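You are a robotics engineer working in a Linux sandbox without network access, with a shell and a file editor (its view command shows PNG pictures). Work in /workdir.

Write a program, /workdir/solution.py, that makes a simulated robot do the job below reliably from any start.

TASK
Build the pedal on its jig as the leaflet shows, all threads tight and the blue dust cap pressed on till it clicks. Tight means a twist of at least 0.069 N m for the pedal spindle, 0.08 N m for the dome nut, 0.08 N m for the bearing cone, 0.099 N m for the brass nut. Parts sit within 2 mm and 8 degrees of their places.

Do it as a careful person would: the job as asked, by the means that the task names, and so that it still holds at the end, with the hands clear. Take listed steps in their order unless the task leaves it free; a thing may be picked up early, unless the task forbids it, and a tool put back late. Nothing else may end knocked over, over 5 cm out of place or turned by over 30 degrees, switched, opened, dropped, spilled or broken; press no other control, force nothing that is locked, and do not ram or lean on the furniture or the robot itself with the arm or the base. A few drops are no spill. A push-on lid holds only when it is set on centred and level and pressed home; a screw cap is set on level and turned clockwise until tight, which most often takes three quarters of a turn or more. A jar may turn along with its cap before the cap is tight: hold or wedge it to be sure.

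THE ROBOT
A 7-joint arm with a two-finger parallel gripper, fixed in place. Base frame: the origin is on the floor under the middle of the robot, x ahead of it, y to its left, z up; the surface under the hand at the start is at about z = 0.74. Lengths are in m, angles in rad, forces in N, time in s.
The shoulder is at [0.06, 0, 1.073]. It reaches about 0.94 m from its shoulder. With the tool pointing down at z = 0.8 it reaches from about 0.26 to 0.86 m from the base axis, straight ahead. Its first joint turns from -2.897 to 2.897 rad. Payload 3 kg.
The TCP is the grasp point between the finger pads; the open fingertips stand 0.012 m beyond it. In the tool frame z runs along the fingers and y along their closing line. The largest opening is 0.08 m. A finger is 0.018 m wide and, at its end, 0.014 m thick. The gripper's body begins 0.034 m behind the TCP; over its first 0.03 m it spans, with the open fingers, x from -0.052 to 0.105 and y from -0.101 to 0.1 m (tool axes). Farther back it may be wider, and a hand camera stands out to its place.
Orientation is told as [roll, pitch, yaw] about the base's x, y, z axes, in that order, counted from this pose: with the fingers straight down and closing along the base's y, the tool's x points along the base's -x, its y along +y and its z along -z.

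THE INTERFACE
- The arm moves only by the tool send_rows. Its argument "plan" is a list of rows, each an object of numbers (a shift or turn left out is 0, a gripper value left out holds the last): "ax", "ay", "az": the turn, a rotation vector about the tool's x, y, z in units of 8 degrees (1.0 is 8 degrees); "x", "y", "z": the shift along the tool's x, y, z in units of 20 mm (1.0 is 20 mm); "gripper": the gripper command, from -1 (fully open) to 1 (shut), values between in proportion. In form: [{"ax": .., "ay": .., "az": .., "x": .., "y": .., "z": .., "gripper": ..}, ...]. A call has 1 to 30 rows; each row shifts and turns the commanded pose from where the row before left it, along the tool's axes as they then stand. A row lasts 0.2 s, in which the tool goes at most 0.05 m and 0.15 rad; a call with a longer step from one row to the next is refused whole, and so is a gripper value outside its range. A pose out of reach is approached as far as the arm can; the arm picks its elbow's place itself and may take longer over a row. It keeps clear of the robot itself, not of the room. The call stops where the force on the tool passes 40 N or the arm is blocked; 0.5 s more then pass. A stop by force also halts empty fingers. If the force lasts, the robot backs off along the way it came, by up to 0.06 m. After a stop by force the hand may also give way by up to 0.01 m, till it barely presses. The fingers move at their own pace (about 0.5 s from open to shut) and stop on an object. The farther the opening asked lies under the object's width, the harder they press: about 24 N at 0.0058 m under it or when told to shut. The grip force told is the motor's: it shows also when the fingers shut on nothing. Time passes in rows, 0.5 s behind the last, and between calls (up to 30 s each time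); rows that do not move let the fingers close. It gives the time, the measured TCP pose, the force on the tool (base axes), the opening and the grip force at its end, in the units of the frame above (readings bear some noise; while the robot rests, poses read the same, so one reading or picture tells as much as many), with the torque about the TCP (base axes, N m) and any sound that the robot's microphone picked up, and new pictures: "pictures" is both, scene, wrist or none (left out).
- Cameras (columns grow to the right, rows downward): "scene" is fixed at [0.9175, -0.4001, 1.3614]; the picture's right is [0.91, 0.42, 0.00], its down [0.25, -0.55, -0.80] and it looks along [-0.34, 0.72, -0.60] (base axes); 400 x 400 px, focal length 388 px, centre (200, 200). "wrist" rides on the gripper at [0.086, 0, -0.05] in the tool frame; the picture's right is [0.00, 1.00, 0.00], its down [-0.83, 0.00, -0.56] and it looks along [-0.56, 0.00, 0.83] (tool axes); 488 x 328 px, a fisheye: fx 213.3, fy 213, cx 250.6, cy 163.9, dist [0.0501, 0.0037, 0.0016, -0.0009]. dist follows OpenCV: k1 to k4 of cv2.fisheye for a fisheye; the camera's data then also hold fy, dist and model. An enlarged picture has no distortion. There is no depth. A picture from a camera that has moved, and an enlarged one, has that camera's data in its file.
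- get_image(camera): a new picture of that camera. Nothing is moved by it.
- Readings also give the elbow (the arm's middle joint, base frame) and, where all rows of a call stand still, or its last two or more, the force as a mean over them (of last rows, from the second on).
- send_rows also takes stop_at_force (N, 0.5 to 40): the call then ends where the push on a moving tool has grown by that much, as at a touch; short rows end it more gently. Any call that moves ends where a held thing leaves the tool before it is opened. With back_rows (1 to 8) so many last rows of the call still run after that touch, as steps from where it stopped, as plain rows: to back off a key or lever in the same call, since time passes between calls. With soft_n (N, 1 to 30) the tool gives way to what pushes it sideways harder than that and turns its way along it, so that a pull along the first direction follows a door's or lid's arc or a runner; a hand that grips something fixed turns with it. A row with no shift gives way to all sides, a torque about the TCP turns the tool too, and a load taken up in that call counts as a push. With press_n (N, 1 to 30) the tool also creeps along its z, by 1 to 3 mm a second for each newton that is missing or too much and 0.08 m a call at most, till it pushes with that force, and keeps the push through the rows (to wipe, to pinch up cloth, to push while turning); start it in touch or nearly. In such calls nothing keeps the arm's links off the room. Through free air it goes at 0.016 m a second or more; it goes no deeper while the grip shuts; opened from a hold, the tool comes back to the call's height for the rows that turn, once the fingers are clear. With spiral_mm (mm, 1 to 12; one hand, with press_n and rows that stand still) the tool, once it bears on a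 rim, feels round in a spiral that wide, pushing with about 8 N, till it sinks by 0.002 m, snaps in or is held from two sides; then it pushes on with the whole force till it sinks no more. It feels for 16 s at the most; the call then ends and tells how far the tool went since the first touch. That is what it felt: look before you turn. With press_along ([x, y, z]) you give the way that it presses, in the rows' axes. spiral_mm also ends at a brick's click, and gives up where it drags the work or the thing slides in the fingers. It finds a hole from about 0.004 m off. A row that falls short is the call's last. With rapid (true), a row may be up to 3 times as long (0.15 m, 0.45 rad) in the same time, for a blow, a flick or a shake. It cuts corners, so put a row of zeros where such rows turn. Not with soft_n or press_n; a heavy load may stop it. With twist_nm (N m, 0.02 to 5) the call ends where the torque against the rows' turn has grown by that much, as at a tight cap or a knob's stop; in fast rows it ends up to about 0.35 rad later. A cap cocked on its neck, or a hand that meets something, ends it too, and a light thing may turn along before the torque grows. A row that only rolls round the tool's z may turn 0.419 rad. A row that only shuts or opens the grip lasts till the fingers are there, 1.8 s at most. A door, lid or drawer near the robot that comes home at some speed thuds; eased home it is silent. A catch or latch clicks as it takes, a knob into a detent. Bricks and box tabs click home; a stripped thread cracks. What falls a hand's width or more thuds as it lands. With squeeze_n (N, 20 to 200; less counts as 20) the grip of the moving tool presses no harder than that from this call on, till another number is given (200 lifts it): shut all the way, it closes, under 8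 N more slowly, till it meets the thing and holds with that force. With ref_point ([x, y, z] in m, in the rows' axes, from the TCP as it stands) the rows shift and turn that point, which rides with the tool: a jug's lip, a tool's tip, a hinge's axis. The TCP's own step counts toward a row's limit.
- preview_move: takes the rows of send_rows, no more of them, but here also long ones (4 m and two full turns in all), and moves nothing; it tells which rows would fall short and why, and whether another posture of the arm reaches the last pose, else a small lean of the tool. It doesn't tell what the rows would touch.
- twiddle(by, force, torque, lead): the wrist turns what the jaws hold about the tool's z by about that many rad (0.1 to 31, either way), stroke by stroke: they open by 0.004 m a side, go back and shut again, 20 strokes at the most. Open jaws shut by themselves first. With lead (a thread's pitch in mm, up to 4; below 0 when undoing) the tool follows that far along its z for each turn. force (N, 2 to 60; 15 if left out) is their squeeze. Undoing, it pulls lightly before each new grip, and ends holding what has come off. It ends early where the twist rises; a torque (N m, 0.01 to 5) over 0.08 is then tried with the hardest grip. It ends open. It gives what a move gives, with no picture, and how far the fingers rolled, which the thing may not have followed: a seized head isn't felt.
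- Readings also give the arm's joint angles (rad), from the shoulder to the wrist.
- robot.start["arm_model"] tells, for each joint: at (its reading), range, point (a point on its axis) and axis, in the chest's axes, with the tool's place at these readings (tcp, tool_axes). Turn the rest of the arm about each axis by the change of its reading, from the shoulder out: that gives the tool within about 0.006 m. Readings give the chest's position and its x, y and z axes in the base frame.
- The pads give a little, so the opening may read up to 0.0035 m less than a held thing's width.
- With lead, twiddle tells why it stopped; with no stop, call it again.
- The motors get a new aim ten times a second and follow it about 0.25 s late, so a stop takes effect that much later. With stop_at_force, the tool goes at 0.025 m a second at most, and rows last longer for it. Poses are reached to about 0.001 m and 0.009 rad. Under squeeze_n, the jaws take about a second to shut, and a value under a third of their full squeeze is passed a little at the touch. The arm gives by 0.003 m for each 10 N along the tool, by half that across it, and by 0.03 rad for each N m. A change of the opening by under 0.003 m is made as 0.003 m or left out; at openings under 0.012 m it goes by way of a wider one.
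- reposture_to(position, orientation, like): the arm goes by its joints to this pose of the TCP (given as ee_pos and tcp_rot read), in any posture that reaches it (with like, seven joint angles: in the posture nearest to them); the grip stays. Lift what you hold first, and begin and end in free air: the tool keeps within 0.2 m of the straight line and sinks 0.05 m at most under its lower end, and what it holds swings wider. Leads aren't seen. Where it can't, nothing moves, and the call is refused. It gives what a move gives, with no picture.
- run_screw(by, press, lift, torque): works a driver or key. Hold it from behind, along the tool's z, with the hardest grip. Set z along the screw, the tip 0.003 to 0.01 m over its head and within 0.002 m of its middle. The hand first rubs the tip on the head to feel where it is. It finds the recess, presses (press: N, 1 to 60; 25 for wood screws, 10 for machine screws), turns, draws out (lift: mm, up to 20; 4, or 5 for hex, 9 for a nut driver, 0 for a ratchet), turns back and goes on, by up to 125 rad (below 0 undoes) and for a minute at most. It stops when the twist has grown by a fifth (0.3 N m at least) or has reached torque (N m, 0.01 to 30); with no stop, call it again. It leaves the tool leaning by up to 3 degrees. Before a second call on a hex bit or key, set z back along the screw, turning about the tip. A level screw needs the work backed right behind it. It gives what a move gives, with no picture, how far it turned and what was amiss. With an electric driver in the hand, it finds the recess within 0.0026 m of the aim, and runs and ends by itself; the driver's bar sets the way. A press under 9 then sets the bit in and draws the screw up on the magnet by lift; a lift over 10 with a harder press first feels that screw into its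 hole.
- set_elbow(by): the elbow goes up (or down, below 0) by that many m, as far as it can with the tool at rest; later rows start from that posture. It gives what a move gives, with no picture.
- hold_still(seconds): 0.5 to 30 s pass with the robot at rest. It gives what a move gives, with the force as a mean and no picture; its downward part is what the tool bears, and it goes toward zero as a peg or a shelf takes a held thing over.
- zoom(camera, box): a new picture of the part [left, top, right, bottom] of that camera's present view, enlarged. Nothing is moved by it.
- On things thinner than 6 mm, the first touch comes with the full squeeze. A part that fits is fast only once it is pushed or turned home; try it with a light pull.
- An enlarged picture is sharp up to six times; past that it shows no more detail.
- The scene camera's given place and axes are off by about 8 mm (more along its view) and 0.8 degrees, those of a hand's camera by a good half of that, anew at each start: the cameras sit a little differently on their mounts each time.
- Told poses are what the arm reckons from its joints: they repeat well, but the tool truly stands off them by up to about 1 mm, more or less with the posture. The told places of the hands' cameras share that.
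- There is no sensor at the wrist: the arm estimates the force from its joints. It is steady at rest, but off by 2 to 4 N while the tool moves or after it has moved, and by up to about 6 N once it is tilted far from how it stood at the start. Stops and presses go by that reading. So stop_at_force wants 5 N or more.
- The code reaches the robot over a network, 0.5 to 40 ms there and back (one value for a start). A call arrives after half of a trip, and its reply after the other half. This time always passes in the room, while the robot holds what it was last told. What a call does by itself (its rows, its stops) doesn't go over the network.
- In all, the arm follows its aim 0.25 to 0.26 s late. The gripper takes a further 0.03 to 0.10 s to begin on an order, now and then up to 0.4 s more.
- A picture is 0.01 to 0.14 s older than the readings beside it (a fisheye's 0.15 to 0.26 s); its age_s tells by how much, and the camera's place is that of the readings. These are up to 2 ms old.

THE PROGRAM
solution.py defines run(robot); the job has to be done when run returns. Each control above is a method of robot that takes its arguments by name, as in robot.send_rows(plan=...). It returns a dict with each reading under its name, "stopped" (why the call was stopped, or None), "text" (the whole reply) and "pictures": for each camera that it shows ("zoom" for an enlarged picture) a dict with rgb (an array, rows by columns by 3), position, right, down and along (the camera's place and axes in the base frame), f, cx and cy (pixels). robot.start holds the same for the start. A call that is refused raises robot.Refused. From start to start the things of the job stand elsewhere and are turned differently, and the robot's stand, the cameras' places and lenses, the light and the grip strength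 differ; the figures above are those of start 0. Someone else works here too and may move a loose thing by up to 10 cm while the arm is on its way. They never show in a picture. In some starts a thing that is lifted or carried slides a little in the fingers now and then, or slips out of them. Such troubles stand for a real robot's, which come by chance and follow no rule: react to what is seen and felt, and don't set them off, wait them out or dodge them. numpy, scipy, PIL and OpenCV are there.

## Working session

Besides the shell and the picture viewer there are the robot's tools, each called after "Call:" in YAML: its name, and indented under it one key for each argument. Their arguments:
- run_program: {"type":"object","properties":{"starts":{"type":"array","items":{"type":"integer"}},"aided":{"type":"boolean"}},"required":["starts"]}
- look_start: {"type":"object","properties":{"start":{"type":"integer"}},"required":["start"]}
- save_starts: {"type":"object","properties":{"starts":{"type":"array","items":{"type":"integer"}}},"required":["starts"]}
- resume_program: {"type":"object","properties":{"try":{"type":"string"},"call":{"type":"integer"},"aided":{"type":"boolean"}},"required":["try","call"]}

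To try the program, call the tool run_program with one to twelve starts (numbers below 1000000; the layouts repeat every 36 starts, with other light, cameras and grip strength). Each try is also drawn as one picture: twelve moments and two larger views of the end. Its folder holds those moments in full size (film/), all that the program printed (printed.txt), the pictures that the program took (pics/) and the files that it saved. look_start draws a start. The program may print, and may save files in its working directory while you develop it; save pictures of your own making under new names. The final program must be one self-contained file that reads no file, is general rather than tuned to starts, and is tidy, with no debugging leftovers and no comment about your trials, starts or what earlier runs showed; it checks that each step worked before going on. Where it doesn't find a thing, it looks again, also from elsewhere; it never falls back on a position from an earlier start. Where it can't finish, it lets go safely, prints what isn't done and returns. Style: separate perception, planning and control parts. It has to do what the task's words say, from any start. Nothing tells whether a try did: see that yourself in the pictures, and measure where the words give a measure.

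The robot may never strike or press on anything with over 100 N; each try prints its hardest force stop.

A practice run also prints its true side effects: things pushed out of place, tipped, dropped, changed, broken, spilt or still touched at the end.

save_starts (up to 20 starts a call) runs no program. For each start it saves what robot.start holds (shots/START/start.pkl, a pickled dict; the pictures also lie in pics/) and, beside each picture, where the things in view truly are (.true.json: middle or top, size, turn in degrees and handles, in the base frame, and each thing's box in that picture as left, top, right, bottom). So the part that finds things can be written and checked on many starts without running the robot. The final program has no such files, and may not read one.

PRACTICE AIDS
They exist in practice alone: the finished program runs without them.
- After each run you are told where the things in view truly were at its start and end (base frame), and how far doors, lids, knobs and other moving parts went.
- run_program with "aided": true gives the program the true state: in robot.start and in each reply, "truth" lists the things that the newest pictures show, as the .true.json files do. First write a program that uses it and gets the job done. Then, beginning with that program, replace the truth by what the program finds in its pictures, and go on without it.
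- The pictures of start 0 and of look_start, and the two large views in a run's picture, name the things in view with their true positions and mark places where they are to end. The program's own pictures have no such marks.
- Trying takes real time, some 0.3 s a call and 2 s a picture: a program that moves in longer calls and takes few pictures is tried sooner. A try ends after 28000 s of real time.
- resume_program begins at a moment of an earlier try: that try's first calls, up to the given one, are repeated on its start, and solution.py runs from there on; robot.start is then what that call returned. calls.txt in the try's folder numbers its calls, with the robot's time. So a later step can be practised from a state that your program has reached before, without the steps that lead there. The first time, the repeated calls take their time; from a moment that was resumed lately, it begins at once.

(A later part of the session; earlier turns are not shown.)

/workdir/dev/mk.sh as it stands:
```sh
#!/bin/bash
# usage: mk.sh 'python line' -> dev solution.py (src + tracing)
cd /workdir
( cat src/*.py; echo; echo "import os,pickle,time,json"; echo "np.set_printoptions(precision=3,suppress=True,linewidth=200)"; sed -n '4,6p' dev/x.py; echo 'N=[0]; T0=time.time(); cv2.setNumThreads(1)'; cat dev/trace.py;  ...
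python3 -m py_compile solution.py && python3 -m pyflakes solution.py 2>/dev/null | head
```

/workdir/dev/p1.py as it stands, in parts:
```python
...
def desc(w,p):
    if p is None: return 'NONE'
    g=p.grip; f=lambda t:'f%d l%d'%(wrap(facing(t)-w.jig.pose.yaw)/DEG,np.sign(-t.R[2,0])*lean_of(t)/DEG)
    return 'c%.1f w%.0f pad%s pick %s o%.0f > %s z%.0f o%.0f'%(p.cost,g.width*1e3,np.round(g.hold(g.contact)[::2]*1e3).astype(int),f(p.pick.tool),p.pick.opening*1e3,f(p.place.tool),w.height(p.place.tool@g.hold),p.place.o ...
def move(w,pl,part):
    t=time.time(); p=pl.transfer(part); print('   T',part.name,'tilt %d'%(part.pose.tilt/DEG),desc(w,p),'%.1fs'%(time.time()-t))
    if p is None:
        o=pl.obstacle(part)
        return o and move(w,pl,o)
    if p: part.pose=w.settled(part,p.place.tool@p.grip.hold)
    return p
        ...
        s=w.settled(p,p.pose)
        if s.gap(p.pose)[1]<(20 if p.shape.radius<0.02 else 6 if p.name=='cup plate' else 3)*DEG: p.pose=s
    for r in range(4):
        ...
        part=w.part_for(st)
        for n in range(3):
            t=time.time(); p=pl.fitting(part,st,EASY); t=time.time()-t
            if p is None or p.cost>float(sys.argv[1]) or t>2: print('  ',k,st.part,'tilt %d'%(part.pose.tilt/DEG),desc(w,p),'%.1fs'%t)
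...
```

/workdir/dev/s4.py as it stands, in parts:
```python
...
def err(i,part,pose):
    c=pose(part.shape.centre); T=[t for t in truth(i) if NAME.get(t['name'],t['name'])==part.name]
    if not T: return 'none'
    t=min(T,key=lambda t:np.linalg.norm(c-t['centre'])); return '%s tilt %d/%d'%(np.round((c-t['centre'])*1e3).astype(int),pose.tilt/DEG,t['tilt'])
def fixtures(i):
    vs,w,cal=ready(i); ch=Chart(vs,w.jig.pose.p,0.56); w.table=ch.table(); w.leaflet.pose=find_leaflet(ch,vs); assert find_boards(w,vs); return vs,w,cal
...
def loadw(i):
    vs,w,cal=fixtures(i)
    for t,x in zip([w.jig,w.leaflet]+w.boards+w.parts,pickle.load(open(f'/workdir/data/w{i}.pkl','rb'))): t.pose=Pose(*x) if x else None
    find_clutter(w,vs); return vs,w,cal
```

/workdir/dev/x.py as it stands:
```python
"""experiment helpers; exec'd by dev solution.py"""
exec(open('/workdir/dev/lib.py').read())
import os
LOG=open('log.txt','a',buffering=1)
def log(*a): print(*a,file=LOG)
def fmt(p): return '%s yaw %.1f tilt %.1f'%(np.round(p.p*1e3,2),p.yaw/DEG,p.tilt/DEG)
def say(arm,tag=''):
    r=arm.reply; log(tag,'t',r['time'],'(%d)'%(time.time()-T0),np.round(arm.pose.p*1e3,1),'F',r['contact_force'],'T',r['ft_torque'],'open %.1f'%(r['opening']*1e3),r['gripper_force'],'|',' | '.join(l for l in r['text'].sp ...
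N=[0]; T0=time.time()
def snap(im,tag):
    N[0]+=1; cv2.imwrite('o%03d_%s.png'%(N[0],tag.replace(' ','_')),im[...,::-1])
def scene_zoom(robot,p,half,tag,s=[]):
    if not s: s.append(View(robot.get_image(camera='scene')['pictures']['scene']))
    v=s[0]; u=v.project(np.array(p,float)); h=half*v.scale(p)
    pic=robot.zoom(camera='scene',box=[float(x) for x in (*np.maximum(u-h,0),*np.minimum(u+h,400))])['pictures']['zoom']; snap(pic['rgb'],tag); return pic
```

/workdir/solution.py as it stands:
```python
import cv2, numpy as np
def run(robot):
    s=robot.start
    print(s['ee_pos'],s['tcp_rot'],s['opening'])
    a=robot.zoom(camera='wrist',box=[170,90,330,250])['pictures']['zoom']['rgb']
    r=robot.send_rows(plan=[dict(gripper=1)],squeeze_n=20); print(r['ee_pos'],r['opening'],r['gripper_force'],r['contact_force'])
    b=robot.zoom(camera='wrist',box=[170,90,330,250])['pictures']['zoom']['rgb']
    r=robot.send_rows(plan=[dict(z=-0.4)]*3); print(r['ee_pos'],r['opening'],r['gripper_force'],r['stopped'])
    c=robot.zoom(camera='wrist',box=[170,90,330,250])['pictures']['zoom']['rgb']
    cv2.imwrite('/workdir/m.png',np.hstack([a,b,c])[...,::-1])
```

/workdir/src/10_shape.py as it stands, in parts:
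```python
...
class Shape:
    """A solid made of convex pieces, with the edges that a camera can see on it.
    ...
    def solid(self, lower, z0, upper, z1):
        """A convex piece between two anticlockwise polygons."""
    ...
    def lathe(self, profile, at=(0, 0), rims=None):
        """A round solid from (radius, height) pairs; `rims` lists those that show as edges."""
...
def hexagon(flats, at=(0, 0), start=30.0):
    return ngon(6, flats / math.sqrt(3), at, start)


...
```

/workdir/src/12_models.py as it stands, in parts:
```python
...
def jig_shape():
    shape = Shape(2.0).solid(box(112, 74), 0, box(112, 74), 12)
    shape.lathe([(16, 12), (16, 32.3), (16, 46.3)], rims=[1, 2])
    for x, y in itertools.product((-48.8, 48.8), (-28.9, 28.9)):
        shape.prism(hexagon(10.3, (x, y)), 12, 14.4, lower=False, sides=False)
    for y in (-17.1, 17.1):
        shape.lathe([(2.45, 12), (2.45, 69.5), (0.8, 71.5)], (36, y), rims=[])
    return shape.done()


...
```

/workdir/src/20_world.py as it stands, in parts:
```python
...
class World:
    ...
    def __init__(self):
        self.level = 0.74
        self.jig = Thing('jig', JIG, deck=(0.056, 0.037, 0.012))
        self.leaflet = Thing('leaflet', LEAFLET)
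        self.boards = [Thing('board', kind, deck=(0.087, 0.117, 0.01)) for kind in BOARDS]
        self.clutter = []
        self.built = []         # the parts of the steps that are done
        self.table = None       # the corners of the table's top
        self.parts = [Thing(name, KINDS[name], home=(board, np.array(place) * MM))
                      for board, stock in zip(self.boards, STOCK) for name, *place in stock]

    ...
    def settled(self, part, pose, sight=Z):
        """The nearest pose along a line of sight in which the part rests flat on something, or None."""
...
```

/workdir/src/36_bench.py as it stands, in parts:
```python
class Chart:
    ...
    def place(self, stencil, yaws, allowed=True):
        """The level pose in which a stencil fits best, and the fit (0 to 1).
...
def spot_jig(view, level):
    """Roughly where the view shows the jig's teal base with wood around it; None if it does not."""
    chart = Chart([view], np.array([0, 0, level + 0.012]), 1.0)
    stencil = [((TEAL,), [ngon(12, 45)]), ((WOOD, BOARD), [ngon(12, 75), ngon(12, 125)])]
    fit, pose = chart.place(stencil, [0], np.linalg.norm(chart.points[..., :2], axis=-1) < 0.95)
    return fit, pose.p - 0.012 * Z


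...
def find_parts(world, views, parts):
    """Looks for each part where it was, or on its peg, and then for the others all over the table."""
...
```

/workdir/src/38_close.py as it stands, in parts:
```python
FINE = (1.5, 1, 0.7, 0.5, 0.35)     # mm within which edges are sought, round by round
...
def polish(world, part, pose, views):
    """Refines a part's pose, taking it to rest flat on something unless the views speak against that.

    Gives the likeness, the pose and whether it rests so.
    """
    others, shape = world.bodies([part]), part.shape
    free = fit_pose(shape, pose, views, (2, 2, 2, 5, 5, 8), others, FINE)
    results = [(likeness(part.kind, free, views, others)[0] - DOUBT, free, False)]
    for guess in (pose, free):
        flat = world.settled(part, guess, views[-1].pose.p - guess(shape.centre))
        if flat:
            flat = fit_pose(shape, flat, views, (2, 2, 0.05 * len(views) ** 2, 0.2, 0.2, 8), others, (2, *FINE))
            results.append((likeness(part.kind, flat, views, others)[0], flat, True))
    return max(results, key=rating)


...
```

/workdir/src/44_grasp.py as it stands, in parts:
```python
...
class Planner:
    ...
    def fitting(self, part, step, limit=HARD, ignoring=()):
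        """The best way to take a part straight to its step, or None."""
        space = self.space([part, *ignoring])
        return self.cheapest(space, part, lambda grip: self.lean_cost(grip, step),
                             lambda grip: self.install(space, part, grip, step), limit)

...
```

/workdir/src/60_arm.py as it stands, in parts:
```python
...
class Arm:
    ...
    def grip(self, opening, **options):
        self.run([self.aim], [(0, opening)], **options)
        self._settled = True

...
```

```bash
cd /workdir && python3 - <<'EOF'
import re
def sub(f,a,b,n=1):
    s=open(f).read(); assert s.count(a)>=1,(f,a); open(f,'w').write(s.replace(a,b))
sub('src/12_models.py',"""    shape = Shape(2.0).solid(box(112, 74), 0, box(112, 74), 12)
    shape.lathe([(16, 12), (16, 32.3), (16, 46.3)], rims=[1, 2])""","""    shape = Shape(2.0).solid(box(112, 74), 0, box(112, 74), 10)
    shape.lathe([(16, 10), (16, 32.3), (16, 46.3)], rims=[1, 2])""")
sub('src/12_models.py',"hexagon(10.3, (x, y)), 12, 14.4","hexagon(10.3, (x, y)), 10, 14.4")
sub('src/12_models.py',"[(2.45, 12), (2.45, 69.5)","[(2.45, 10), (2.45, 69.5)")
sub('src/20_world.py',"deck=(0.056, 0.037, 0.012)","deck=(0.056, 0.037, 0.01)")
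sub('src/38_close.py',"(2, 2, 0.05 * len(views) ** 2, 0.2, 0.2, 8), others, (2, *FINE))","(2, 2, 0.8, 0.2, 0.2, 8), others, FINE)")
sub('src/36_bench.py',"level + 0.012]), 1.0)","level + 0.01]), 1.0)")
sub('src/36_bench.py',"pose.p - 0.012 * Z","pose.p - 0.01 * Z")
EOF
cd dev && timeout 550 python3 c2.py look 2>&1 | cut -c1-170; cat s3.py | head -30; cat lib.py
```

```text
0 7 spindle 0.81 True (-219.7 70.1 11.4 y-6.2 t0.0) old (-219.3 70.3 10.2 y-6.2 t0.3) peg (-220.3 69.7 11.9 y-6.2 t0.1) 0.3s
0 47 reflector 0.72 True (151.4 7.6 9.9 y-179.9 t0.1) old (158.3 2.5 6.6 y175.8 t4.6) peg (151.2 7.3 10.4 y0.0 t0.1) 0.3s
1 2 block 0.76 False (-44.6 -68.4 16.0 y3.9 t90.1) old (-44.6 -68.4 15.9 y3.2 t90.1) peg (216.1 74.8 10.0 y-0.3 t0.1) 0.6s
1 20 cage 0.82 True (-188.7 -90.2 23.4 y3.1 t0.1) old (-189.0 -89.4 22.4 y4.5 t0.5) peg (-189.6 -89.7 22.2 y2.8 t0.1) 0.2s
14 25 cage 0.83 True (-253.3 -105.7 23.6 y-31.3 t0.2) old (-253.6 -104.9 22.6 y-30.8 t0.2) peg (-252.4 -104.7 22.0 y-30.3 t0.2) 0.2s
14 83 reflector 0.74 False (120.4 0.8 7.9 y-175.8 t2.4) old (119.3 0.3 10.2 y-175.1 t0.2) peg (116.9 -0.4 10.8 y0.3 t0.1) 0.3s
19 35 rod plate 0.86 False (-31.1 -60.3 2.3 y82.5 t8.0) old (-31.1 -60.3 2.3 y82.5 t8.0) peg (-220.7 15.9 17.6 y-0.1 t0.2) 0.6s
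19 57 reflector 0.68 True (144.9 -9.1 9.1 y179.0 t0.1) old (149.6 -12.7 8.0 y177.3 t4.9) peg (143.4 -8.5 10.4 y0.2 t0.0) 0.3s
2 2 dome nut 0.85 True (27.4 1.2 10.2 y104.3 t0.2) old (28.4 1.3 11.2 y104.0 t0.1) peg (192.4 -130.6 18.7 y2.6 t0.1) 0.3s
2 8 spindle 0.83 True (-226.5 34.5 11.0 y7.9 t0.1) old (-226.6 34.2 10.1 y3.5 t0.5) peg (-225.7 35.1 11.5 y3.5 t0.2) 0.3s
2 81 reflector 0.79 True (160.2 -18.0 9.9 y177.8 t0.1) old (148.0 -29.1 -3.0 y-140.3 t0.2) peg (159.3 -18.0 10.6 y2.6 t0.1) 0.3s
from s1 import *
def ready(i):
    d,cal=setup(i); val,p,R=pickle.load(open(f'/workdir/data/c{i}.pkl','rb')); cal.values=val
    for v in d['pano']: cal.apply(v)
    w=World(); w.jig.pose=Pose(p,R); w.level=p[2]; return d['pano'][1:],w,cal
if __name__=='__main__':
  for i in range(20):
    st=pickle.load(open(f'/workdir/shots/{i}/start.pkl','rb')); print(i,*spot_jig(View(st['pictures']['scene']),0.74),end=' | ' if i%2==0 else '\n')
  for i in SEEN:
    vs,w,cal=ready(i); t=time.time(); ch=Chart(vs,w.jig.pose.p,0.56); f,l=find_leaflet(ch); t1=time.time(); J=w.jig.pose.inv()
    bs=find_boards(Chart(vs,w.jig.pose.p+0.01*Z,0.5),vs,w)
    print(i,'leaf %.2f'%f,(J@l).p[:2],round((J@l).yaw/DEG),'%.1f'%(t1-t),[('%.2f'%f,(J@p).p[:2].round(3),round((J@p).yaw/DEG,1),'%.2f'%edge_support(BLANK,p,vs)[0]) for f,p in bs],'%.1f'%(time.time()-t1))
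import glob as _g, sys as _s, pickle, json, time
_s.path.insert(0,'/workdir/dev')
for _f in sorted(_g.glob('/workdir/src/*.py')):
    exec(compile(open(_f).read(),_f,'exec'),globals())
np.set_printoptions(precision=3,suppress=True,linewidth=200)
from mont import mont
def overlay(view,bodies,col=(0,255,0),scale=1,rgb=None):
    im=(view.rgb if rgb is None else rgb).copy()
    if scale!=1: im=cv2.resize(im,None,fx=scale,fy=scale,interpolation=cv2.INTER_CUBIC)
    for sh,pose in bodies:
        P,T=visible_contour(view,sh,pose)
        uv=view.project(pose(P))*scale
        for u,v in uv: cv2.circle(im,(int(round((u-.5)*16)),int(round((v-.5)*16))),10,col,-1,cv2.LINE_AA,4)
    return im
def show(ims,cols=4,size=488,out='/workdir/m.png'): mont(ims,out=out,cols=cols,size=size)
```

```bash
cd /workdir/dev && cat > s5.py <<'EOF'
from s4 import *
import sys
for i in list(map(int,sys.argv[1:])) or SEEN:
    vs,w,cal=fixtures(i); t=time.time(); find_parts(w,vs,w.parts)
    print(i,'%.1fs'%(time.time()-t),len(w.clutter),end='')
    for p in w.parts:
        if p.name in ('rod plate','block','dome nut','cap') or p.pose is None: print(' ',p.name[:3],err(i,p,p.pose).replace('tilt','') if p.pose else 'MISSING',end=';')
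    print()
    pickle.dump([(t.pose.p,t.pose.R) if t.pose else None for t in [w.jig,w.leaflet]+w.boards+w.parts],open(f'/workdir/data/w{i}.pkl','wb'))
EOF
python3 - <<'EOF'
s=open('/workdir/dev/p1.py').read()
s=s.replace("if s.gap(p.pose)[1]<","if s and s.gap(p.pose)[1]<").replace("part.pose=w.settled(part,p.place.tool@p.grip.hold)","part.pose=w.settled(part,p.place.tool@p.grip.hold) or p.place.tool@p.grip.hold")
s=s.replace("        for n in range(3):\n","        if st.better: t=time.time(); print('   better',desc(w,pl.fitting(part,st.better)),'%.1fs'%(time.time()-t))\n        for n in range(3):\n")
open('/workdir/dev/p1.py','w').write(s)
EOF
timeout 560 python3 s5.py 2>&1 | cut -c1-220
```

```text
0 7.5s 1  rod [0 1 0]  0/0;  cap [ 0  1 -1]  1/0;  blo [ 0  1 -2]  0/0;  blo [ 0  1 -3]  0/0;  dom [ 2  0 -3]  5/0;  dom [-185  323   -2]  3/0;
1 5.6s 1  rod [1 1 0]  0/0;  cap none;  blo [ 1  0 -1]  90/90;  blo [ 0  0 -1]  0/0;  dom [1 1 0]  5/0;  dom [0 0 1]  1/0;
3 5.2s 1  rod [0 0 1]  0/0;  cap [ 1  0 -1]  1/0;  blo [ 0  0 -1]  0/0;  blo [0 0 0]  0/0;  dom none;  dom none;
4 7.0s 1  rod [-1  1  0]  4/4;  cap [ 0  2 -1]  1/0;  blo [ 0  1 -1]  0/0;  blo [ 1  1 -1]  0/0;  dom none;  dom none;
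5 5.5s 1  rod [0 2 0]  100/100;  cap [ 0  2 -1]  90/90;  blo [ 0  2 -1]  0/0;  blo [ 0  2 -2]  89/90;  dom none;  dom none;
6 6.6s 1  rod [0 0 1]  5/6;  cap [ 0  1 -1]  179/180;  blo [ 0  0 -1]  0/0;  blo [ 0  0 -1]  0/0;  dom [39 77 -1]  4/0;  dom [ 0  0 -1]  3/0;
7 9.6s 0  rod [-5  2  5]  7/7;  cap none;  blo [ 0 -1 -1]  0/0;  blo [1 6 4]  10/0;  dom [0 0 0]  6/0;  dom [-1 -1 -1]  9/0;
8 6.5s 1  rod [0 1 0]  100/100;  cap [0 0 0]  179/180;  blo [1 1 0]  0/0;  blo [ 0  1 -1]  0/0;  dom none;  dom none;
9 5.7s 1  rod [1 0 0]  0/0;  cap none;  blo [ 1  0 -1]  0/0;  blo [ 1 -1 -1]  90/90;  dom [0 1 0]  6/0;  dom [ 0  0 -1]  2/0;
10 7.0s 1  rod [0 0 0]  93/93;  cap none;  blo [-1  0 -1]  0/0;  blo [ 1  1 -2]  0/0;  dom [0 1 1]  4/0;  dom [ 0  0 -1]  6/0;
11 6.4s 1  rod [1 1 0]  0/0;  cap [ 0  0 -1]  22/23;  blo [0 0 1]  0/0;  blo [ 0  1 -1]  0/0;  dom none;  dom none;
13 6.6s 1  rod [0 0 0]  0/0;  cap [ 1  0 -1]  0/0;  blo [ 1  0 -1]  0/0;  blo [ 1  1 -1]  90/90;  dom [ 1 -1 -1]  7/0;  dom [-147  162   -1]  4/0;
```

```bash
cd /workdir/dev && (timeout 570 python3 p1.py 4.5 0 1 3 4 5 6 > /tmp/pa.txt 2>&1 & timeout 570 python3 p1.py 4.5 7 8 9 10 11 13 > /tmp/pb.txt 2>&1; wait); cat /tmp/pa.txt /tmp/pb.txt | cut -c1-110
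```

```text
== 0
  awkward ['block'] 12.9s
   T block tilt 0 c0.5 w25 pad[0 4] pick f-30 l0 o35 > f98 l0 z0 o35 4.4s
  awkward [] 10.1s
   better c10.6 w28 pad[-4  8] pick f-180 l-45 o38 > f-180 l-45 z57 o32 2.0s
   16 cap tilt 0 c2.2 w31 pad[0 4] pick f-180 l10 o41 > f-180 l10 z139 o41 6.0s
   total 43 s
== 1
  awkward ['block'] 1.6s
   T block tilt 90 c7.6 w25 pad[5 9] pick f89 l30 o35 > f176 l-54 z2 o35 1.3s
  awkward [] 1.6s
   better c10.7 w28 pad[-4  8] pick f-45 l-50 o34 > f-180 l-50 z58 o34 2.9s
   total 15 s
== 3
  awkward ['cap'] 2.1s
   T cap tilt 0 c2.7 w31 pad[0 4] pick f-104 l-25 o41 > f147 l-25 z0 o41 3.9s
  awkward [] 1.3s
   better c9.9 w28 pad[-4  8] pick f-30 l-50 o38 > f-180 l-50 z58 o34 3.0s
   total 17 s
== 4
  awkward ['dome nut', 'dome nut'] 21.5s
   T dome nut tilt 0 c1.8 w11 pad[-5  8] pick f-91 l-10 o21 > f173 l-10 z0 o21 0.5s
   T dome nut tilt 0 NONE 0.4s
  awkward ['dome nut'] 16.7s
   T dome nut tilt 0 NONE 0.3s
   better c10.0 w28 pad[-4  8] pick f135 l-50 o38 > f0 l-50 z58 o34 2.9s
   11 dome nut tilt 0 NONE 0.2s
   T dome nut tilt 0 NONE 0.2s
   16 cap tilt 0 c2.3 w31 pad[0 4] pick f-45 l5 o41 > f-180 l4 z139 o41 15.3s
   total 66 s
== 5
  awkward ['rod plate', 'block', 'dome nut', 'cap'] 0.9s
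   T rod plate tilt 100 c19.7 w66 pad[0 4] pick f71 l14 o76 > f-44 l14 z18 o76 2.1s
   T block tilt 90 c7.4 w29 pad[0 8] pick f-74 l-50 o39 > f112 l40 z0 o39 1.4s
   T dome nut tilt 0 c5.0 w11 pad[ 0 11] pick f-87 l-19 o21 > f146 l-19 z0 o21 0.2s
   T cap tilt 90 c15.4 w31 pad[0 4] pick f-176 l0 o41 > f125 l0 z16 o41 11.0s
  awkward ['rod plate', 'cap'] 1.2s
   T rod plate tilt 100 c17.2 w66 pad[0 8] pick f135 l0 o76 > f139 l0 z18 o76 2.2s
   T cap tilt 90 c7.1 w31 pad[0 4] pick f125 l-50 o37 > f69 l29 z3 o41 2.4s
  awkward ['rod plate'] 1.2s
   T rod plate tilt 100 c17.5 w66 pad[0 8] pick f139 l0 o76 > f47 l0 z18 o76 1.8s
  awkward ['rod plate'] 1.8s
   T rod plate tilt 100 c8.3 w66 pad[-5  8] pick f-132 l-50 o76 > f107 l45 z1 o76 0.5s
   better c9.9 w28 pad[-4  8] pick f-29 l-49 o38 > f-180 l-50 z58 o34 6.0s
   total 39 s
== 6
  awkward ['dome nut', 'cap'] 4.1s
   T dome nut tilt 0 NONE 0.0s
   T cap tilt 179 c22.0 w31 pad[0 8] pick f-75 l-45 o41 > f166 l29 z21 o41 5.2s
  awkward ['dome nut', 'cap'] 2.3s
   T dome nut tilt 0 NONE 0.0s
   T cap tilt 90 c7.6 w31 pad[0 4] pick f166 l-40 o37 > f166 l29 z6 o41 1.2s
  awkward ['dome nut'] 2.7s
   T dome nut tilt 0 NONE 0.0s
   better c10.6 w28 pad[-4  8] pick f-165 l-45 o38 > f-180 l-45 z57 o32 1.7s
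   6 block tilt 0 c5.6 w25 pad[5 9] pick f166 l-25 o31 > f-180 l-25 z67 o35 1.8s
   10 dome nut tilt 0 NONE 0.0s
   T dome nut tilt 0 c8.5 w11 pad[-6 10] pick f-127 l-35 o21 > f-174 l-35 z0 o21 0.1s
   total 24 s
== 7
  awkward ['dome nut'] 2.6s
   T dome nut tilt 0 NONE 0.5s
   better c9.5 w28 pad[-5  8] pick f-30 l-54 o38 > f0 l-55 z57 o34 2.7s
   1 seal tilt 0 c4.9 w28 pad[0 4] pick f-149 l10 o38 > f-149 l10 z130 o38 1.6s
   6 block tilt 10 c4.7 w25 pad[0 8] pick f-150 l18 o35 > f0 l25 z67 o35 0.9s
   10 dome nut tilt 0 NONE 0.3s
   T dome nut tilt 0 NONE 0.3s
   total 16 s
== 8
  awkward ['rod plate', 'dome nut', 'cap'] 4.9s
   T rod plate tilt 100 c21.7 w66 pad[4 8] pick f70 l25 o72 > f163 l25 z18 o76 2.5s
   T dome nut tilt 0 c2.7 w11 pad[-5  8] pick f-115 l-4 o17 > f102 l-4 z0 o21 0.3s
   T cap tilt 179 c22.0 w31 pad[0 8] pick f-104 l20 o41 > f-44 l-54 z21 o41 16.2s
  awkward ['rod plate', 'cap'] 1.5s
   T rod plate tilt 100 c10.4 w66 pad[-4  8] pick f-16 l-40 o69 > f127 l54 z1 o76 0.3s
   T cap tilt 90 c7.5 w31 pad[0 4] pick f-44 l20 o41 > f-74 l-54 z4 o41 0.8s
  awkward [] 2.3s
   better c9.8 w28 pad[-4  8] pick f-45 l-49 o38 > f-180 l-50 z58 o34 2.4s
   total 37 s
== 9
  awkward ['block', 'dome nut'] 1.8s
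   T block tilt 90 c16.5 w29 pad[0 8] pick f86 l6 o39 > f147 l0 z12 o39 2.5s
   T dome nut tilt 0 c1.8 w13 pad[0 8] pick f109 l0 o23 > f147 l0 z0 o23 0.5s
  awkward ['block'] 1.3s
   T block tilt 90 c7.5 w29 pad[0 8] pick f-32 l-40 o39 > f175 l50 z0 o39 0.3s
  awkward [] 1.0s
   better c9.7 w28 pad[-4  8] pick f-165 l-50 o38 > f-149 l-50 z58 o34 2.4s
   total 15 s
== 10
  awkward ['rod plate', 'cap'] 4.1s
   T rod plate tilt 93 c19.7 w66 pad[4 9] pick f-135 l1 o72 > f169 l-4 z18 o76 2.1s
   T cap tilt 0 NONE 4.9s
   T block tilt 0 c2.3 w29 pad[0 4] pick f93 l15 o39 > f100 l14 z0 o39 3.9s
  awkward ['rod plate', 'cap'] 3.8s
   T rod plate tilt 100 c9.4 w66 pad[-5  8] pick f169 l-50 o72 > f51 l45 z1 o76 0.2s
   T cap tilt 0 c4.0 w31 pad[0 8] pick f-120 l-29 o41 > f52 l-29 z0 o41 0.7s
  awkward [] 2.6s
   better c10.6 w28 pad[-4  8] pick f-165 l-45 o38 > f-180 l-45 z57 o32 2.7s
   total 33 s
== 11
  awkward ['dome nut'] 18.1s
   T dome nut tilt 0 c3.1 w11 pad[0 8] pick f-75 l0 o17 > f82 l0 z0 o21 0.6s
  awkward [] 17.8s
   better c9.6 w28 pad[-5  8] pick f135 l-55 o38 > f-180 l-54 z57 o34 1.9s
   16 cap tilt 22 c3.6 w31 pad[0 4] pick f-161 l6 o41 > f-180 l25 z140 o41 13.2s
   total 59 s
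== 13
  awkward ['block', 'cap'] 11.3s
   T block tilt 90 c20.6 w29 pad[0 8] pick f171 l10 o39 > f-41 l10 z12 o32 1.7s
   T cap tilt 0 c0.0 w31 pad[0 4] pick f149 l0 o41 > f147 l0 z0 o41 0.6s
  awkward ['block'] 1.6s
   T block tilt 90 c7.4 w29 pad[0 8] pick f-41 l-45 o39 > f108 l45 z0 o39 0.4s
  awkward [] 2.1s
   better c10.6 w28 pad[-4  8] pick f-149 l-45 o38 > f-180 l-45 z57 o32 1.6s
   total 26 s
```

```bash
cd /workdir && grep -h "^.*END" runs/025_*/log.txt; free -m; df -h /workdir | tail -1; du -sh runs/025_start0; dev/mk.sh '' && echo built; grep -n "STEP" runs/025_start14/log.txt
```

```text
 812 523 END real 1613 cpu 77 rss 266
 636 514 END real 1312 cpu 46 rss 275
 541 350 END real 957 cpu 63 rss 258
 934 737 END real 1918 cpu 81 rss 270
 511 308 END real 849 cpu 36 rss 255
 780 537 END real 1508 cpu 65 rss 275
 887 623 END real 1693 cpu 80 rss 278
 501 319 END real 880 cpu 39 rss 283
 111  98 END real 237 cpu 19 rss 263
 519 330 END real 907 cpu 65 rss 275
               total        used        free      shared  buff/cache   available
Mem:            3984         313        3382          13         509        3671
Swap:              0           0           0
/dev/vda        252G  2.1G   80G   3% /
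19M	runs/025_start0
built
28: 142 108 == STEP 0 spindle real 321 cpu 40
50: 301 176 == STEP 1 seal real 592 cpu 41
61: 337 205 == STEP 2 cage real 642 cpu 43
75: 378 239 == STEP 2 cage real 705 cpu 44
103: 468 306 == STEP 2 cage real 854 cpu 51
128: 543 363 == STEP 3 rod plate real 983 cpu 57
144: 604 406 == STEP 4 barrel real 1117 cpu 59
161: 665 457 == STEP 5 block real 1283 cpu 62
172: 707 489 == STEP 6 block real 1375 cpu 64
184: 752 522 == STEP 7 reflector real 1481 cpu 66
217: 835 603 == STEP 7 reflector real 1740 cpu 69
246: 852 622 == STEP 7 reflector real 1770 cpu 71
275: 865 641 == STEP 7 reflector real 1793 cpu 73
304: 877 660 == STEP 7 reflector real 1819 cpu 75
333: 890 679 == STEP 7 reflector real 1842 cpu 76
362: 902 698 == STEP 7 reflector real 1865 cpu 78
391: 915 717 == STEP 7 reflector real 1889 cpu 80
```

Call:
run_program:
  starts: [89,38,48,50,54,55,36,37,39,41]

```text
start 89: the program ran to its end; ended at 1469 s after 936 calls; force stops 0; side effects: none; picture: runs/028_start89/film.png
truly, at the start (base frame, m): red seal ring middle [0.272, 0.425, 0.766], turned -49.0 degrees; ball cage middle [0.312, 0.38, 0.764], turned -49.0 degrees; ball cage middle [0.352, 0.335, 0.764], turned -49.0 degrees; rod plate middle [0.535, 0.25, 0.783], turned 57.0 degrees; pedal barrel middle [0.471, 0.467, 0.785], turned -49.0 degrees; rubber block middle [0.468, 0.342, 0.775], turned -144.0 degrees; amber reflector middle [0.67, 0.257, 0.779], turned -45.0 degrees; rubber block middle [0.622, 0.046, 0.775], turned -105.0 degrees; amber reflector middle [0.711, 0.216, 0.779], turned -45.0 degrees; cup plate middle [0.351, 0.415, 0.767], turned -49.0 degrees; cone washer middle [0.668, 0.173, 0.763], turned -45.0 degrees; pedal spindle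 middle [0.414, 0.53, 0.816], turned -49.0 degrees; dome nut middle [0.817, 0.24, 0.756], turned -150.0 degrees; bearing cone middle [0.627, 0.214, 0.766], turned -45.0 degrees; brass nut middle [0.709, 0.132, 0.763], turned -45.0 degrees; blue dust cap middle [0.659, 0.378, 0.754], turned -74.0 degrees
truly, at the end (base frame, m): ball cage middle [0.577, 0.35, 0.882], turned -19.0 degrees; rod plate middle [0.577, 0.35, 0.843], turned 133.0 degrees; pedal barrel middle [0.577, 0.35, 0.842], turned -7.0 degrees; rubber block middle [0.6, 0.326, 0.842], turned -47.0 degrees; amber reflector middle [0.607, 0.319, 0.846], turned -47.0 degrees; rubber block middle [0.554, 0.374, 0.842], turned 134.0 degrees; cup plate middle [0.577, 0.35, 0.88], turned -48.0 degrees; cone washer middle [0.576, 0.35, 0.896], turned 0.0 degrees; pedal spindle middle [0.576, 0.35, 0.838], turned 35.0 degrees; dome nut middle [0.556, 0.372, 0.886], turned 55.0 degrees; dome nut middle [0.597, 0.328, 0.886], turned -7.0 degrees; bearing cone middle [0.576, 0.35, 0.889], turned 159.0 degrees; brass nut middle [0.576, 0.35, 0.905], turned -10.0 degrees; blue dust cap middle [0.659, 0.378, 0.754], turned -74.0 degrees; pedal leaflet middle [0.753, 0.53, 0.873], turned -35.0 degrees; rubber parts board middle [0.697, 0.202, 0.753], turned -45.0 degrees
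Stopped: the brass nut slipped out of the jaws.
Not done: brass nut, cap.

start 38: the program ran to its end; ended at 1451 s after 959 calls; force stops 0; side effects: none; picture: runs/028_start38/film.png
truly, at the start (base frame, m): red seal ring middle [0.385, 0.413, 0.766], turned -41.0 degrees; ball cage middle [0.474, 0.333, 0.764], turned -41.0 degrees; rod plate middle [0.441, 0.602, 0.783], turned 26.0 degrees; pedal barrel middle [0.576, 0.478, 0.785], turned -41.0 degrees; rubber block middle [0.706, 0.407, 0.775], turned -168.0 degrees; amber reflector middle [0.747, 0.224, 0.779], turned -42.0 degrees; rubber block middle [0.568, 0.177, 0.775], turned -71.0 degrees; amber reflector middle [0.79, 0.185, 0.779], turned -42.0 degrees; cup plate middle [0.464, 0.412, 0.767], turned -41.0 degrees; cone washer middle [0.749, 0.14, 0.763], turned -42.0 degrees; pedal spindle middle [0.512, 0.535, 0.816], turned -41.0 degrees; dome nut middle [0.532, 0.301, 0.746], turned -54.0 degrees; bearing cone middle [0.707, 0.179, 0.766], turned -42.0 degrees; brass nut middle [0.792, 0.101, 0.763], turned -42.0 degrees; blue dust cap middle [0.774, 0.056, 0.764], turned -68.0 degrees; folded yellow t-shirt middle [0.265, 0.683, 0.771], turned -44.0 degrees
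truly, at the end (base frame, m): ball cage middle [0.474, 0.333, 0.764], turned -41.0 degrees; rod plate middle [0.647, 0.35, 0.843], turned -47.0 degrees; pedal barrel middle [0.648, 0.35, 0.842], turned -12.0 degrees; rubber block middle [0.624, 0.374, 0.842], turned 133.0 degrees; amber reflector middle [0.677, 0.319, 0.846], turned -47.0 degrees; rubber block middle [0.67, 0.326, 0.842], turned -47.0 degrees; cup plate middle [0.647, 0.351, 0.88], turned -46.0 degrees; cone washer middle [0.749, 0.14, 0.763], turned -42.0 degrees; pedal spindle middle [0.647, 0.35, 0.839], turned 46.0 degrees; dome nut middle [0.668, 0.328, 0.886], turned 161.0 degrees; dome nut middle [0.667, 0.332, 0.756], turned 179.0 degrees; bearing cone middle [0.707, 0.179, 0.766], turned -42.0 degrees; brass nut middle [0.792, 0.101, 0.763], turned -42.0 degrees; blue dust cap middle [0.774, 0.056, 0.764], turned -68.0 degrees; rubber parts board middle [0.776, 0.17, 0.753], turned -42.0 degrees; pedal leaflet middle [0.756, 0.612, 0.873], turned -37.0 degrees
Stopped: there is no way to take the dome nut.
Not done: dome nut, cage, cone, washer, brass nut, cap.

start 48: the program ran to its end; ended at 763 s after 583 calls; force stops 0; side effects: none; picture: runs/028_start48/film.png
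truly, at the start (base frame, m): red seal ring middle [0.39, 0.271, 0.766], turned -40.0 degrees; ball cage middle [0.436, 0.232, 0.764], turned -40.0 degrees; ball cage middle [0.482, 0.193, 0.764], turned -40.0 degrees; rod plate middle [0.539, 0.505, 0.783], turned 131.0 degrees; pedal barrel middle [0.58, 0.341, 0.785], turned -40.0 degrees; rubber block middle [0.644, 0.115, 0.775], turned -133.0 degrees; amber reflector middle [0.74, 0.115, 0.779], turned -45.0 degrees; rubber block middle [0.725, 0.274, 0.775], turned -45.0 degrees; amber reflector middle [0.781, 0.074, 0.779], turned -45.0 degrees; cup plate middle [0.47, 0.272, 0.767], turned -40.0 degrees; cone washer middle [0.739, 0.032, 0.763], turned -45.0 degrees; pedal spindle middle [0.516, 0.396, 0.816], turned -40.0 degrees; dome nut middle [0.936, 0.091, 0.746], turned 45.0 degrees; dome nut middle [0.875, 0.025, 0.746], turned 15.0 degrees; bearing cone middle [0.698, 0.073, 0.766], turned -45.0 degrees; brass nut middle [0.78, -0.009, 0.763], turned -45.0 degrees
truly, at the end (base frame, m): ball cage middle [0.482, 0.193, 0.764], turned -40.0 degrees; rod plate middle [0.647, 0.209, 0.843], turned 134.0 degrees; pedal barrel middle [0.647, 0.209, 0.842], turned 18.0 degrees; rubber block middle [0.67, 0.185, 0.842], turned -46.0 degrees; amber reflector middle [0.547, 0.109, 0.742], turned 42.0 degrees; rubber block middle [0.624, 0.233, 0.842], turned 134.0 degrees; amber reflector middle [0.781, 0.074, 0.779], turned -45.0 degrees; cup plate middle [0.47, 0.272, 0.767], turned -40.0 degrees; cone washer middle [0.739, 0.032, 0.763], turned -45.0 degrees; pedal spindle middle [0.647, 0.209, 0.838], turned 60.0 degrees; dome nut middle [0.936, 0.091, 0.746], turned 45.0 degrees; dome nut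 middle [0.875, 0.025, 0.746], turned 15.0 degrees; bearing cone middle [0.698, 0.073, 0.766], turned -45.0 degrees; brass nut middle [0.78, -0.009, 0.763], turned -45.0 degrees; blue dust cap middle [0.757, 0.235, 0.754], turned -22.0 degrees; steel parts board middle [0.497, 0.304, 0.754], turned -40.0 degrees
Stopped: there is no way to take the reflector.
Not done: reflector, reflector, cup plate, dome nut, dome nut, cage, cone, washer, brass nut, cap.

start 50: the program ran to its end; ended at 1255 s after 808 calls; force stops 0; side effects: none; picture: runs/028_start50/film.png
truly, at the start (base frame, m): red seal ring middle [0.378, 0.442, 0.766], turned -75.0 degrees; ball cage middle [0.394, 0.384, 0.764], turned -75.0 degrees; ball cage middle [0.409, 0.325, 0.764], turned -75.0 degrees; rod plate middle [0.516, 0.544, 0.783], turned -139.0 degrees; pedal barrel middle [0.574, 0.39, 0.785], turned -75.0 degrees; rubber block middle [0.692, 0.375, 0.775], turned -21.0 degrees; amber reflector middle [0.729, 0.197, 0.779], turned -45.0 degrees; rubber block middle [0.726, -0.061, 0.775], turned -59.0 degrees; amber reflector middle [0.77, 0.156, 0.779], turned -45.0 degrees; cup plate middle [0.444, 0.397, 0.767], turned -75.0 degrees; cone washer middle [0.728, 0.113, 0.763], turned -45.0 degrees; pedal spindle middle [0.552, 0.472, 0.816], turned -75.0 degrees; bearing cone middle [0.687, 0.154, 0.766], turned -45.0 degrees; blue dust cap middle [0.605, 0.245, 0.754], turned -3.0 degrees; steel parts board middle [0.484, 0.408, 0.754], turned -75.0 degrees; folded yellow t-shirt middle [0.265, 0.612, 0.771], turned -44.0 degrees
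truly, at the end (base frame, m): rod plate middle [0.647, 0.28, 0.843], turned 133.0 degrees; pedal barrel middle [0.647, 0.28, 0.842], turned -17.0 degrees; rubber block middle [0.625, 0.304, 0.842], turned 131.0 degrees; amber reflector middle [0.676, 0.249, 0.846], turned -47.0 degrees; rubber block middle [0.67, 0.256, 0.842], turned -47.0 degrees; cup plate middle [0.647, 0.28, 0.88], turned -48.0 degrees; cone washer middle [0.728, 0.113, 0.763], turned -45.0 degrees; pedal spindle middle [0.647, 0.279, 0.839], turned 28.0 degrees; dome nut middle [0.921, 0.182, 0.746], turned -42.0 degrees; bearing cone middle [0.687, 0.154, 0.766], turned -45.0 degrees; brass nut middle [0.769, 0.072, 0.763], turned -45.0 degrees; blue dust cap middle [0.605, 0.245, 0.754], turned -3.0 degrees; rubber parts board middle [0.756, 0.142, 0.753], turned -45.0 degrees; pedal leaflet middle [0.814, 0.494, 0.873], turned -43.0 degrees
Stopped: the jaws missed the dome nut.
Not done: dome nut, cage, cone, washer, brass nut, cap.

start 54: the program ran to its end; ended at 1389 s after 827 calls; force stops 0; side effects: none; picture: runs/028_start54/film.png
truly, at the start (base frame, m): red seal ring middle [0.5, 0.079, 0.766], turned -101.0 degrees; ball cage middle [0.488, 0.02, 0.764], turned -101.0 degrees; ball cage middle [0.477, -0.039, 0.764], turned -101.0 degrees; rod plate middle [0.727, -0.2, 0.783], turned -111.0 degrees; pedal barrel middle [0.654, -0.053, 0.785], turned -101.0 degrees; rubber block middle [0.502, -0.166, 0.775], turned 145.0 degrees; amber reflector middle [0.681, -0.332, 0.779], turned -94.0 degrees; rubber block middle [0.495, -0.475, 0.775], turned 102.0 degrees; amber reflector middle [0.677, -0.39, 0.779], turned -94.0 degrees; cup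 plate middle [0.54, 0.01, 0.767], turned -101.0 degrees; cone washer middle [0.617, -0.386, 0.763], turned -94.0 degrees; pedal spindle middle [0.67, 0.031, 0.816], turned -101.0 degrees; dome nut middle [0.51, -0.282, 0.746], turned -31.0 degrees; bearing cone middle [0.621, -0.328, 0.766], turned -94.0 degrees; brass nut middle [0.613, -0.444, 0.763], turned -94.0 degrees; blue dust cap middle [0.465, -0.353, 0.754], turned 31.0 degrees
truly, at the end (base frame, m): rod plate middle [0.655, -0.21, 0.843], turned -92.0 degrees; pedal barrel middle [0.655, -0.21, 0.842], turned -58.0 degrees; rubber block middle [0.656, -0.176, 0.842], turned 87.0 degrees; amber reflector middle [0.655, -0.252, 0.846], turned -92.0 degrees; rubber block middle [0.654, -0.243, 0.842], turned -92.0 degrees; cup plate middle [0.655, -0.21, 0.88], turned -93.0 degrees; dome nut middle [0.654, -0.24, 0.886], turned -166.0 degrees; dome nut middle [0.656, -0.18, 0.886], turned 124.0 degrees; blue dust cap middle [0.655, -0.21, 0.894], turned 111.0 degrees; rubber parts board middle [0.657, -0.389, 0.753], turned -94.0 degrees; pedal leaflet middle [0.944, -0.209, 0.873], turned -94.0 degrees; steel parts board middle [0.581, 0.002, 0.754], turned -101.0 degrees
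The pedal is built.

start 55: the program ran to its end; ended at 673 s after 479 calls; force stops 0; side effects: pedal reflector is still touched; picture: runs/028_start55/film.png
truly, at the start (base frame, m): red seal ring middle [0.311, 0.481, 0.766], turned -45.0 degrees; ball cage middle [0.354, 0.439, 0.764], turned -45.0 degrees; ball cage middle [0.396, 0.396, 0.764], turned -45.0 degrees; rod plate middle [0.507, 0.325, 0.785], turned -143.0 degrees; pedal barrel middle [0.507, 0.535, 0.785], turned -45.0 degrees; rubber block middle [0.574, 0.252, 0.775], turned -36.0 degrees; amber reflector middle [0.672, 0.242, 0.779], turned -45.0 degrees; rubber block middle [0.623, 0.485, 0.775], turned -142.0 degrees; amber reflector middle [0.713, 0.201, 0.779], turned -45.0 degrees; cup plate middle [0.391, 0.476, 0.767], turned -45.0 degrees; pedal spindle middle [0.447, 0.595, 0.816], turned -45.0 degrees; bearing cone middle [0.629, 0.199, 0.766], turned -45.0 degrees; blue dust cap middle [0.48, 0.207, 0.754], turned -84.0 degrees
truly, at the end (base frame, m): ball cage middle [0.396, 0.396, 0.764], turned -45.0 degrees; rod plate middle [0.576, 0.35, 0.843], turned -45.0 degrees; pedal barrel middle [0.577, 0.35, 0.842], turned -10.0 degrees; rubber block middle [0.6, 0.326, 0.842], turned -46.0 degrees; amber reflector middle [0.607, 0.319, 0.846], turned -46.0 degrees; rubber block middle [0.553, 0.374, 0.842], turned 135.0 degrees; amber reflector middle [0.547, 0.379, 0.971], turned -37.0 degrees; cup plate middle [0.391, 0.476, 0.767], turned -45.0 degrees; cone washer middle [0.671, 0.158, 0.763], turned -45.0 degrees; pedal spindle middle [0.576, 0.35, 0.839], turned 62.0 degrees; dome nut middle [0.796, 0.177, 0.756], turned 71.0 degrees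; dome nut middle [0.606, 0.063, 0.746], turned 90.0 degrees; bearing cone middle [0.63, 0.199, 0.766], turned -45.0 degrees; brass nut middle [0.712, 0.118, 0.763], turned -45.0 degrees; blue dust cap middle [0.48, 0.207, 0.754], turned -84.0 degrees; steel parts board middle [0.42, 0.505, 0.754], turned -45.0 degrees
Stopped: there is no place to put the reflector down.
Stopped: there is no place to put the reflector down.
Not done: reflector, cup plate, dome nut, dome nut, cage, cone, washer, brass nut, cap.

start 36: the program ran to its end; ended at 1728 s after 1032 calls; force stops 2, the hardest at 40 N; side effects: none; picture: runs/028_start36/film.png
truly, at the start (base frame, m): red seal ring middle [0.394, 0.386, 0.766], turned -51.0 degrees; ball cage middle [0.432, 0.339, 0.764], turned -51.0 degrees; ball cage middle [0.47, 0.292, 0.764], turned -51.0 degrees; rod plate middle [0.611, 0.206, 0.783], turned 101.0 degrees; pedal barrel middle [0.594, 0.418, 0.785], turned -51.0 degrees; rubber block middle [0.733, 0.054, 0.785], turned -12.0 degrees; amber reflector middle [0.759, 0.177, 0.779], turned -45.0 degrees; rubber block middle [0.68, 0.284, 0.785], turned 104.0 degrees; amber reflector middle [0.8, 0.136, 0.779], turned -45.0 degrees; cup plate middle [0.473, 0.372, 0.767], turned -51.0 degrees; cone washer middle [0.758, 0.093, 0.763], turned -45.0 degrees; pedal spindle middle [0.541, 0.484, 0.816], turned -51.0 degrees; dome nut middle [0.869, 0.043, 0.746], turned 23.0 degrees; bearing cone middle [0.717, 0.134, 0.766], turned -45.0 degrees; brass nut middle [0.799, 0.052, 0.763], turned -45.0 degrees; blue dust cap middle [0.737, 0.265, 0.754], turned 114.0 degrees
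truly, at the end (base frame, m): rod plate middle [0.647, 0.28, 0.843], turned 134.0 degrees; pedal barrel middle [0.647, 0.279, 0.842], turned 27.0 degrees; rubber block middle [0.624, 0.304, 0.842], turned 134.0 degrees; amber reflector middle [0.677, 0.25, 0.846], turned -40.0 degrees; rubber block middle [0.67, 0.256, 0.842], turned -40.0 degrees; cup plate middle [0.647, 0.279, 0.88], turned -48.0 degrees; dome nut middle [0.667, 0.258, 0.886], turned 117.0 degrees; dome nut middle [0.626, 0.301, 0.886], turned 150.0 degrees; blue dust cap middle [0.647, 0.279, 0.894], turned 53.0 degrees; steel parts board middle [0.505, 0.398, 0.754], turned -51.0 degrees; pedal leaflet middle [0.871, 0.457, 0.873], turned -35.0 degrees; rubber parts board middle [0.786, 0.122, 0.753], turned -45.0 degrees
The pedal is built.

start 37: the program ran to its end; ended at 984 s after 623 calls; force stops 2, the hardest at 60 N; side effects: none; picture: runs/028_start37/film.png
truly, at the start (base frame, m): red seal ring middle [0.406, 0.461, 0.766], turned -42.0 degrees; ball cage middle [0.45, 0.421, 0.764], turned -42.0 degrees; ball cage middle [0.495, 0.38, 0.764], turned -42.0 degrees; rod plate middle [0.366, 0.552, 0.783], turned -155.0 degrees; pedal barrel middle [0.598, 0.524, 0.785], turned -42.0 degrees; rubber block middle [0.52, 0.22, 0.775], turned -30.0 degrees; amber reflector middle [0.741, 0.274, 0.779], turned -45.0 degrees; rubber block middle [0.542, 0.31, 0.754], turned 45.0 degrees; amber reflector middle [0.782, 0.233, 0.779], turned -45.0 degrees; cup plate middle [0.485, 0.459, 0.767], turned -42.0 degrees; cone washer middle [0.739, 0.191, 0.763], turned -45.0 degrees; pedal spindle middle [0.535, 0.581, 0.816], turned -42.0 degrees; dome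 nut middle [0.808, 0.252, 0.756], turned -102.0 degrees; bearing cone middle [0.698, 0.232, 0.766], turned -45.0 degrees; brass nut middle [0.78, 0.149, 0.763], turned -45.0 degrees; blue dust cap middle [0.662, 0.085, 0.754], turned -29.0 degrees
truly, at the end (base frame, m): red seal ring middle [0.647, 0.35, 0.798], turned 165.0 degrees; ball cage middle [0.647, 0.35, 0.803], turned -16.0 degrees; ball cage middle [0.495, 0.38, 0.764], turned -42.0 degrees; rod plate middle [0.643, 0.347, 0.867], turned 38.0 degrees; pedal barrel middle [0.647, 0.35, 0.868], turned -95.0 degrees; rubber block middle [0.617, 0.326, 0.862], turned -143.0 degrees; rubber block middle [0.669, 0.367, 0.871], turned 40.0 degrees; amber reflector middle [0.676, 0.373, 0.876], turned -140.0 degrees; cup plate middle [0.639, 0.343, 0.905], turned -142.0 degrees; cone washer middle [0.739, 0.191, 0.763], turned -45.0 degrees; pedal spindle middle [0.647, 0.35, 0.838], turned 58.0 degrees; dome nut middle [0.808, 0.252, 0.756], turned -102.0 degrees; dome nut middle [0.615, 0.325, 0.906], turned 86.0 degrees; bearing cone middle [0.698, 0.232, 0.766], turned -45.0 degrees; brass nut middle [0.78, 0.149, 0.763], turned -45.0 degrees; blue dust cap middle [0.662, 0.085, 0.754], turned -29.0 degrees
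Stopped: stopped in row 1: the force on the tool passed its limit at 51 N (the readings are from after the stop); the commanded pose is now the measured one.
Not done: dome nut, dome nut, cage, cone, washer, brass nut, cap.

start 39: the program ran to its end; ended at 648 s after 459 calls; force stops 0; side effects: none; picture: runs/028_start39/film.png
truly, at the start (base frame, m): red seal ring middle [0.378, 0.577, 0.766], turned -53.0 degrees; rod plate middle [0.344, 0.672, 0.783], turned 28.0 degrees; pedal barrel middle [0.579, 0.604, 0.785], turned -53.0 degrees; rubber block middle [0.636, 0.351, 0.785], turned -121.0 degrees; amber reflector middle [0.738, 0.422, 0.779], turned -45.0 degrees; rubber block middle [0.724, 0.169, 0.775], turned -150.0 degrees; amber reflector middle [0.779, 0.381, 0.779], turned -45.0 degrees; cup plate middle [0.456, 0.56, 0.767], turned -53.0 degrees; cone washer middle [0.737, 0.338, 0.763], turned -45.0 degrees; pedal spindle middle [0.527, 0.671, 0.816], turned -53.0 degrees; bearing cone middle [0.695, 0.379, 0.766], turned -45.0 degrees; brass nut middle [0.778, 0.297, 0.763], turned -45.0 degrees; blue dust cap middle [0.719, 0.559, 0.754], turned 53.0 degrees
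truly, at the end (base frame, m): red seal ring middle [0.689, 0.196, 0.742], turned -153.0 degrees; rod plate middle [0.344, 0.672, 0.783], turned 28.0 degrees; pedal barrel middle [0.579, 0.604, 0.785], turned -53.0 degrees; rubber block middle [0.636, 0.351, 0.785], turned -121.0 degrees; amber reflector middle [0.738, 0.422, 0.779], turned -45.0 degrees; rubber block middle [0.724, 0.169, 0.775], turned -150.0 degrees; amber reflector middle [0.779, 0.381, 0.779], turned -45.0 degrees; cup plate middle [0.456, 0.56, 0.767], turned -53.0 degrees; cone washer middle [0.737, 0.338, 0.763], turned -45.0 degrees; pedal spindle middle [0.647, 0.491, 0.839], turned 78.0 degrees; dome nut middle [0.538, 0.337, 0.746], turned 136.0 degrees; dome nut middle [0.596, 0.31, 0.746], turned 164.0 degrees; bearing cone middle [0.695, 0.379, 0.766], turned -45.0 degrees; brass nut middle [0.778, 0.297, 0.763], turned -45.0 degrees; blue dust cap middle [0.519, 0.42, 0.754], turned -55.0 degrees; rubber parts board middle [0.765, 0.367, 0.753], turned -45.0 degrees
Stopped: the jaws missed the seal.
Not done: seal, cage, rod plate, barrel, block, block, reflector, reflector, cup plate, dome nut, dome nut, cage, cone, washer, brass nut, cap.

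start 41: the program ran to its end; ended at 112 s after 99 calls; force stops 0; side effects: pedal rod plate is still touched; picture: runs/028_start41/film.png
truly, at the start (base frame, m): red seal ring middle [0.331, 0.496, 0.766], turned -48.0 degrees; rod plate middle [0.717, 0.524, 0.75], turned 116.0 degrees; pedal barrel middle [0.529, 0.539, 0.785], turned -48.0 degrees; rubber block middle [0.557, 0.358, 0.775], turned 3.0 degrees; amber reflector middle [0.737, 0.318, 0.779], turned -49.0 degrees; rubber block middle [0.626, 0.167, 0.753], turned 151.0 degrees; amber reflector middle [0.775, 0.274, 0.779], turned -49.0 degrees; cup plate middle [0.41, 0.486, 0.767], turned -48.0 degrees; pedal spindle middle [0.473, 0.602, 0.816], turned -48.0 degrees; bearing cone middle [0.692, 0.278, 0.766], turned -49.0 degrees; blue dust cap middle [0.614, 0.291, 0.755], turned -130.0 degrees
truly, at the end (base frame, m): red seal ring middle [0.331, 0.496, 0.766], turned -48.0 degrees; ball cage middle [0.371, 0.451, 0.764], turned -48.0 degrees; ball cage middle [0.411, 0.407, 0.764], turned -48.0 degrees; rod plate middle [0.534, 0.28, 0.992], turned 1.0 degrees; pedal barrel middle [0.529, 0.539, 0.785], turned -48.0 degrees; rubber block middle [0.557, 0.358, 0.775], turned 3.0 degrees; amber reflector middle [0.737, 0.318, 0.779], turned -49.0 degrees; rubber block middle [0.626, 0.167, 0.753], turned 151.0 degrees; amber reflector middle [0.775, 0.274, 0.779], turned -49.0 degrees; cup plate middle [0.41, 0.486, 0.767], turned -48.0 degrees; cone washer middle [0.73, 0.234, 0.763], turned -49.0 degrees; pedal spindle middle [0.473, 0.602, 0.816], turned -48.0 degrees; dome nut middle [0.765, 0.47, 0.746], turned -164.0 degrees; bearing cone middle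 [0.692, 0.278, 0.766], turned -49.0 degrees; blue dust cap middle [0.614, 0.291, 0.755], turned -130.0 degrees; rubber parts board middle [0.76, 0.261, 0.753], turned -49.0 degrees
Stopped: it found no way there; nothing moved.
Stopped: it found no way there; nothing moved.
Not done: spindle, seal, cage, rod plate, barrel, block, block, reflector, reflector, cup plate, dome nut, dome nut, cage, cone, washer, brass nut, cap.
```

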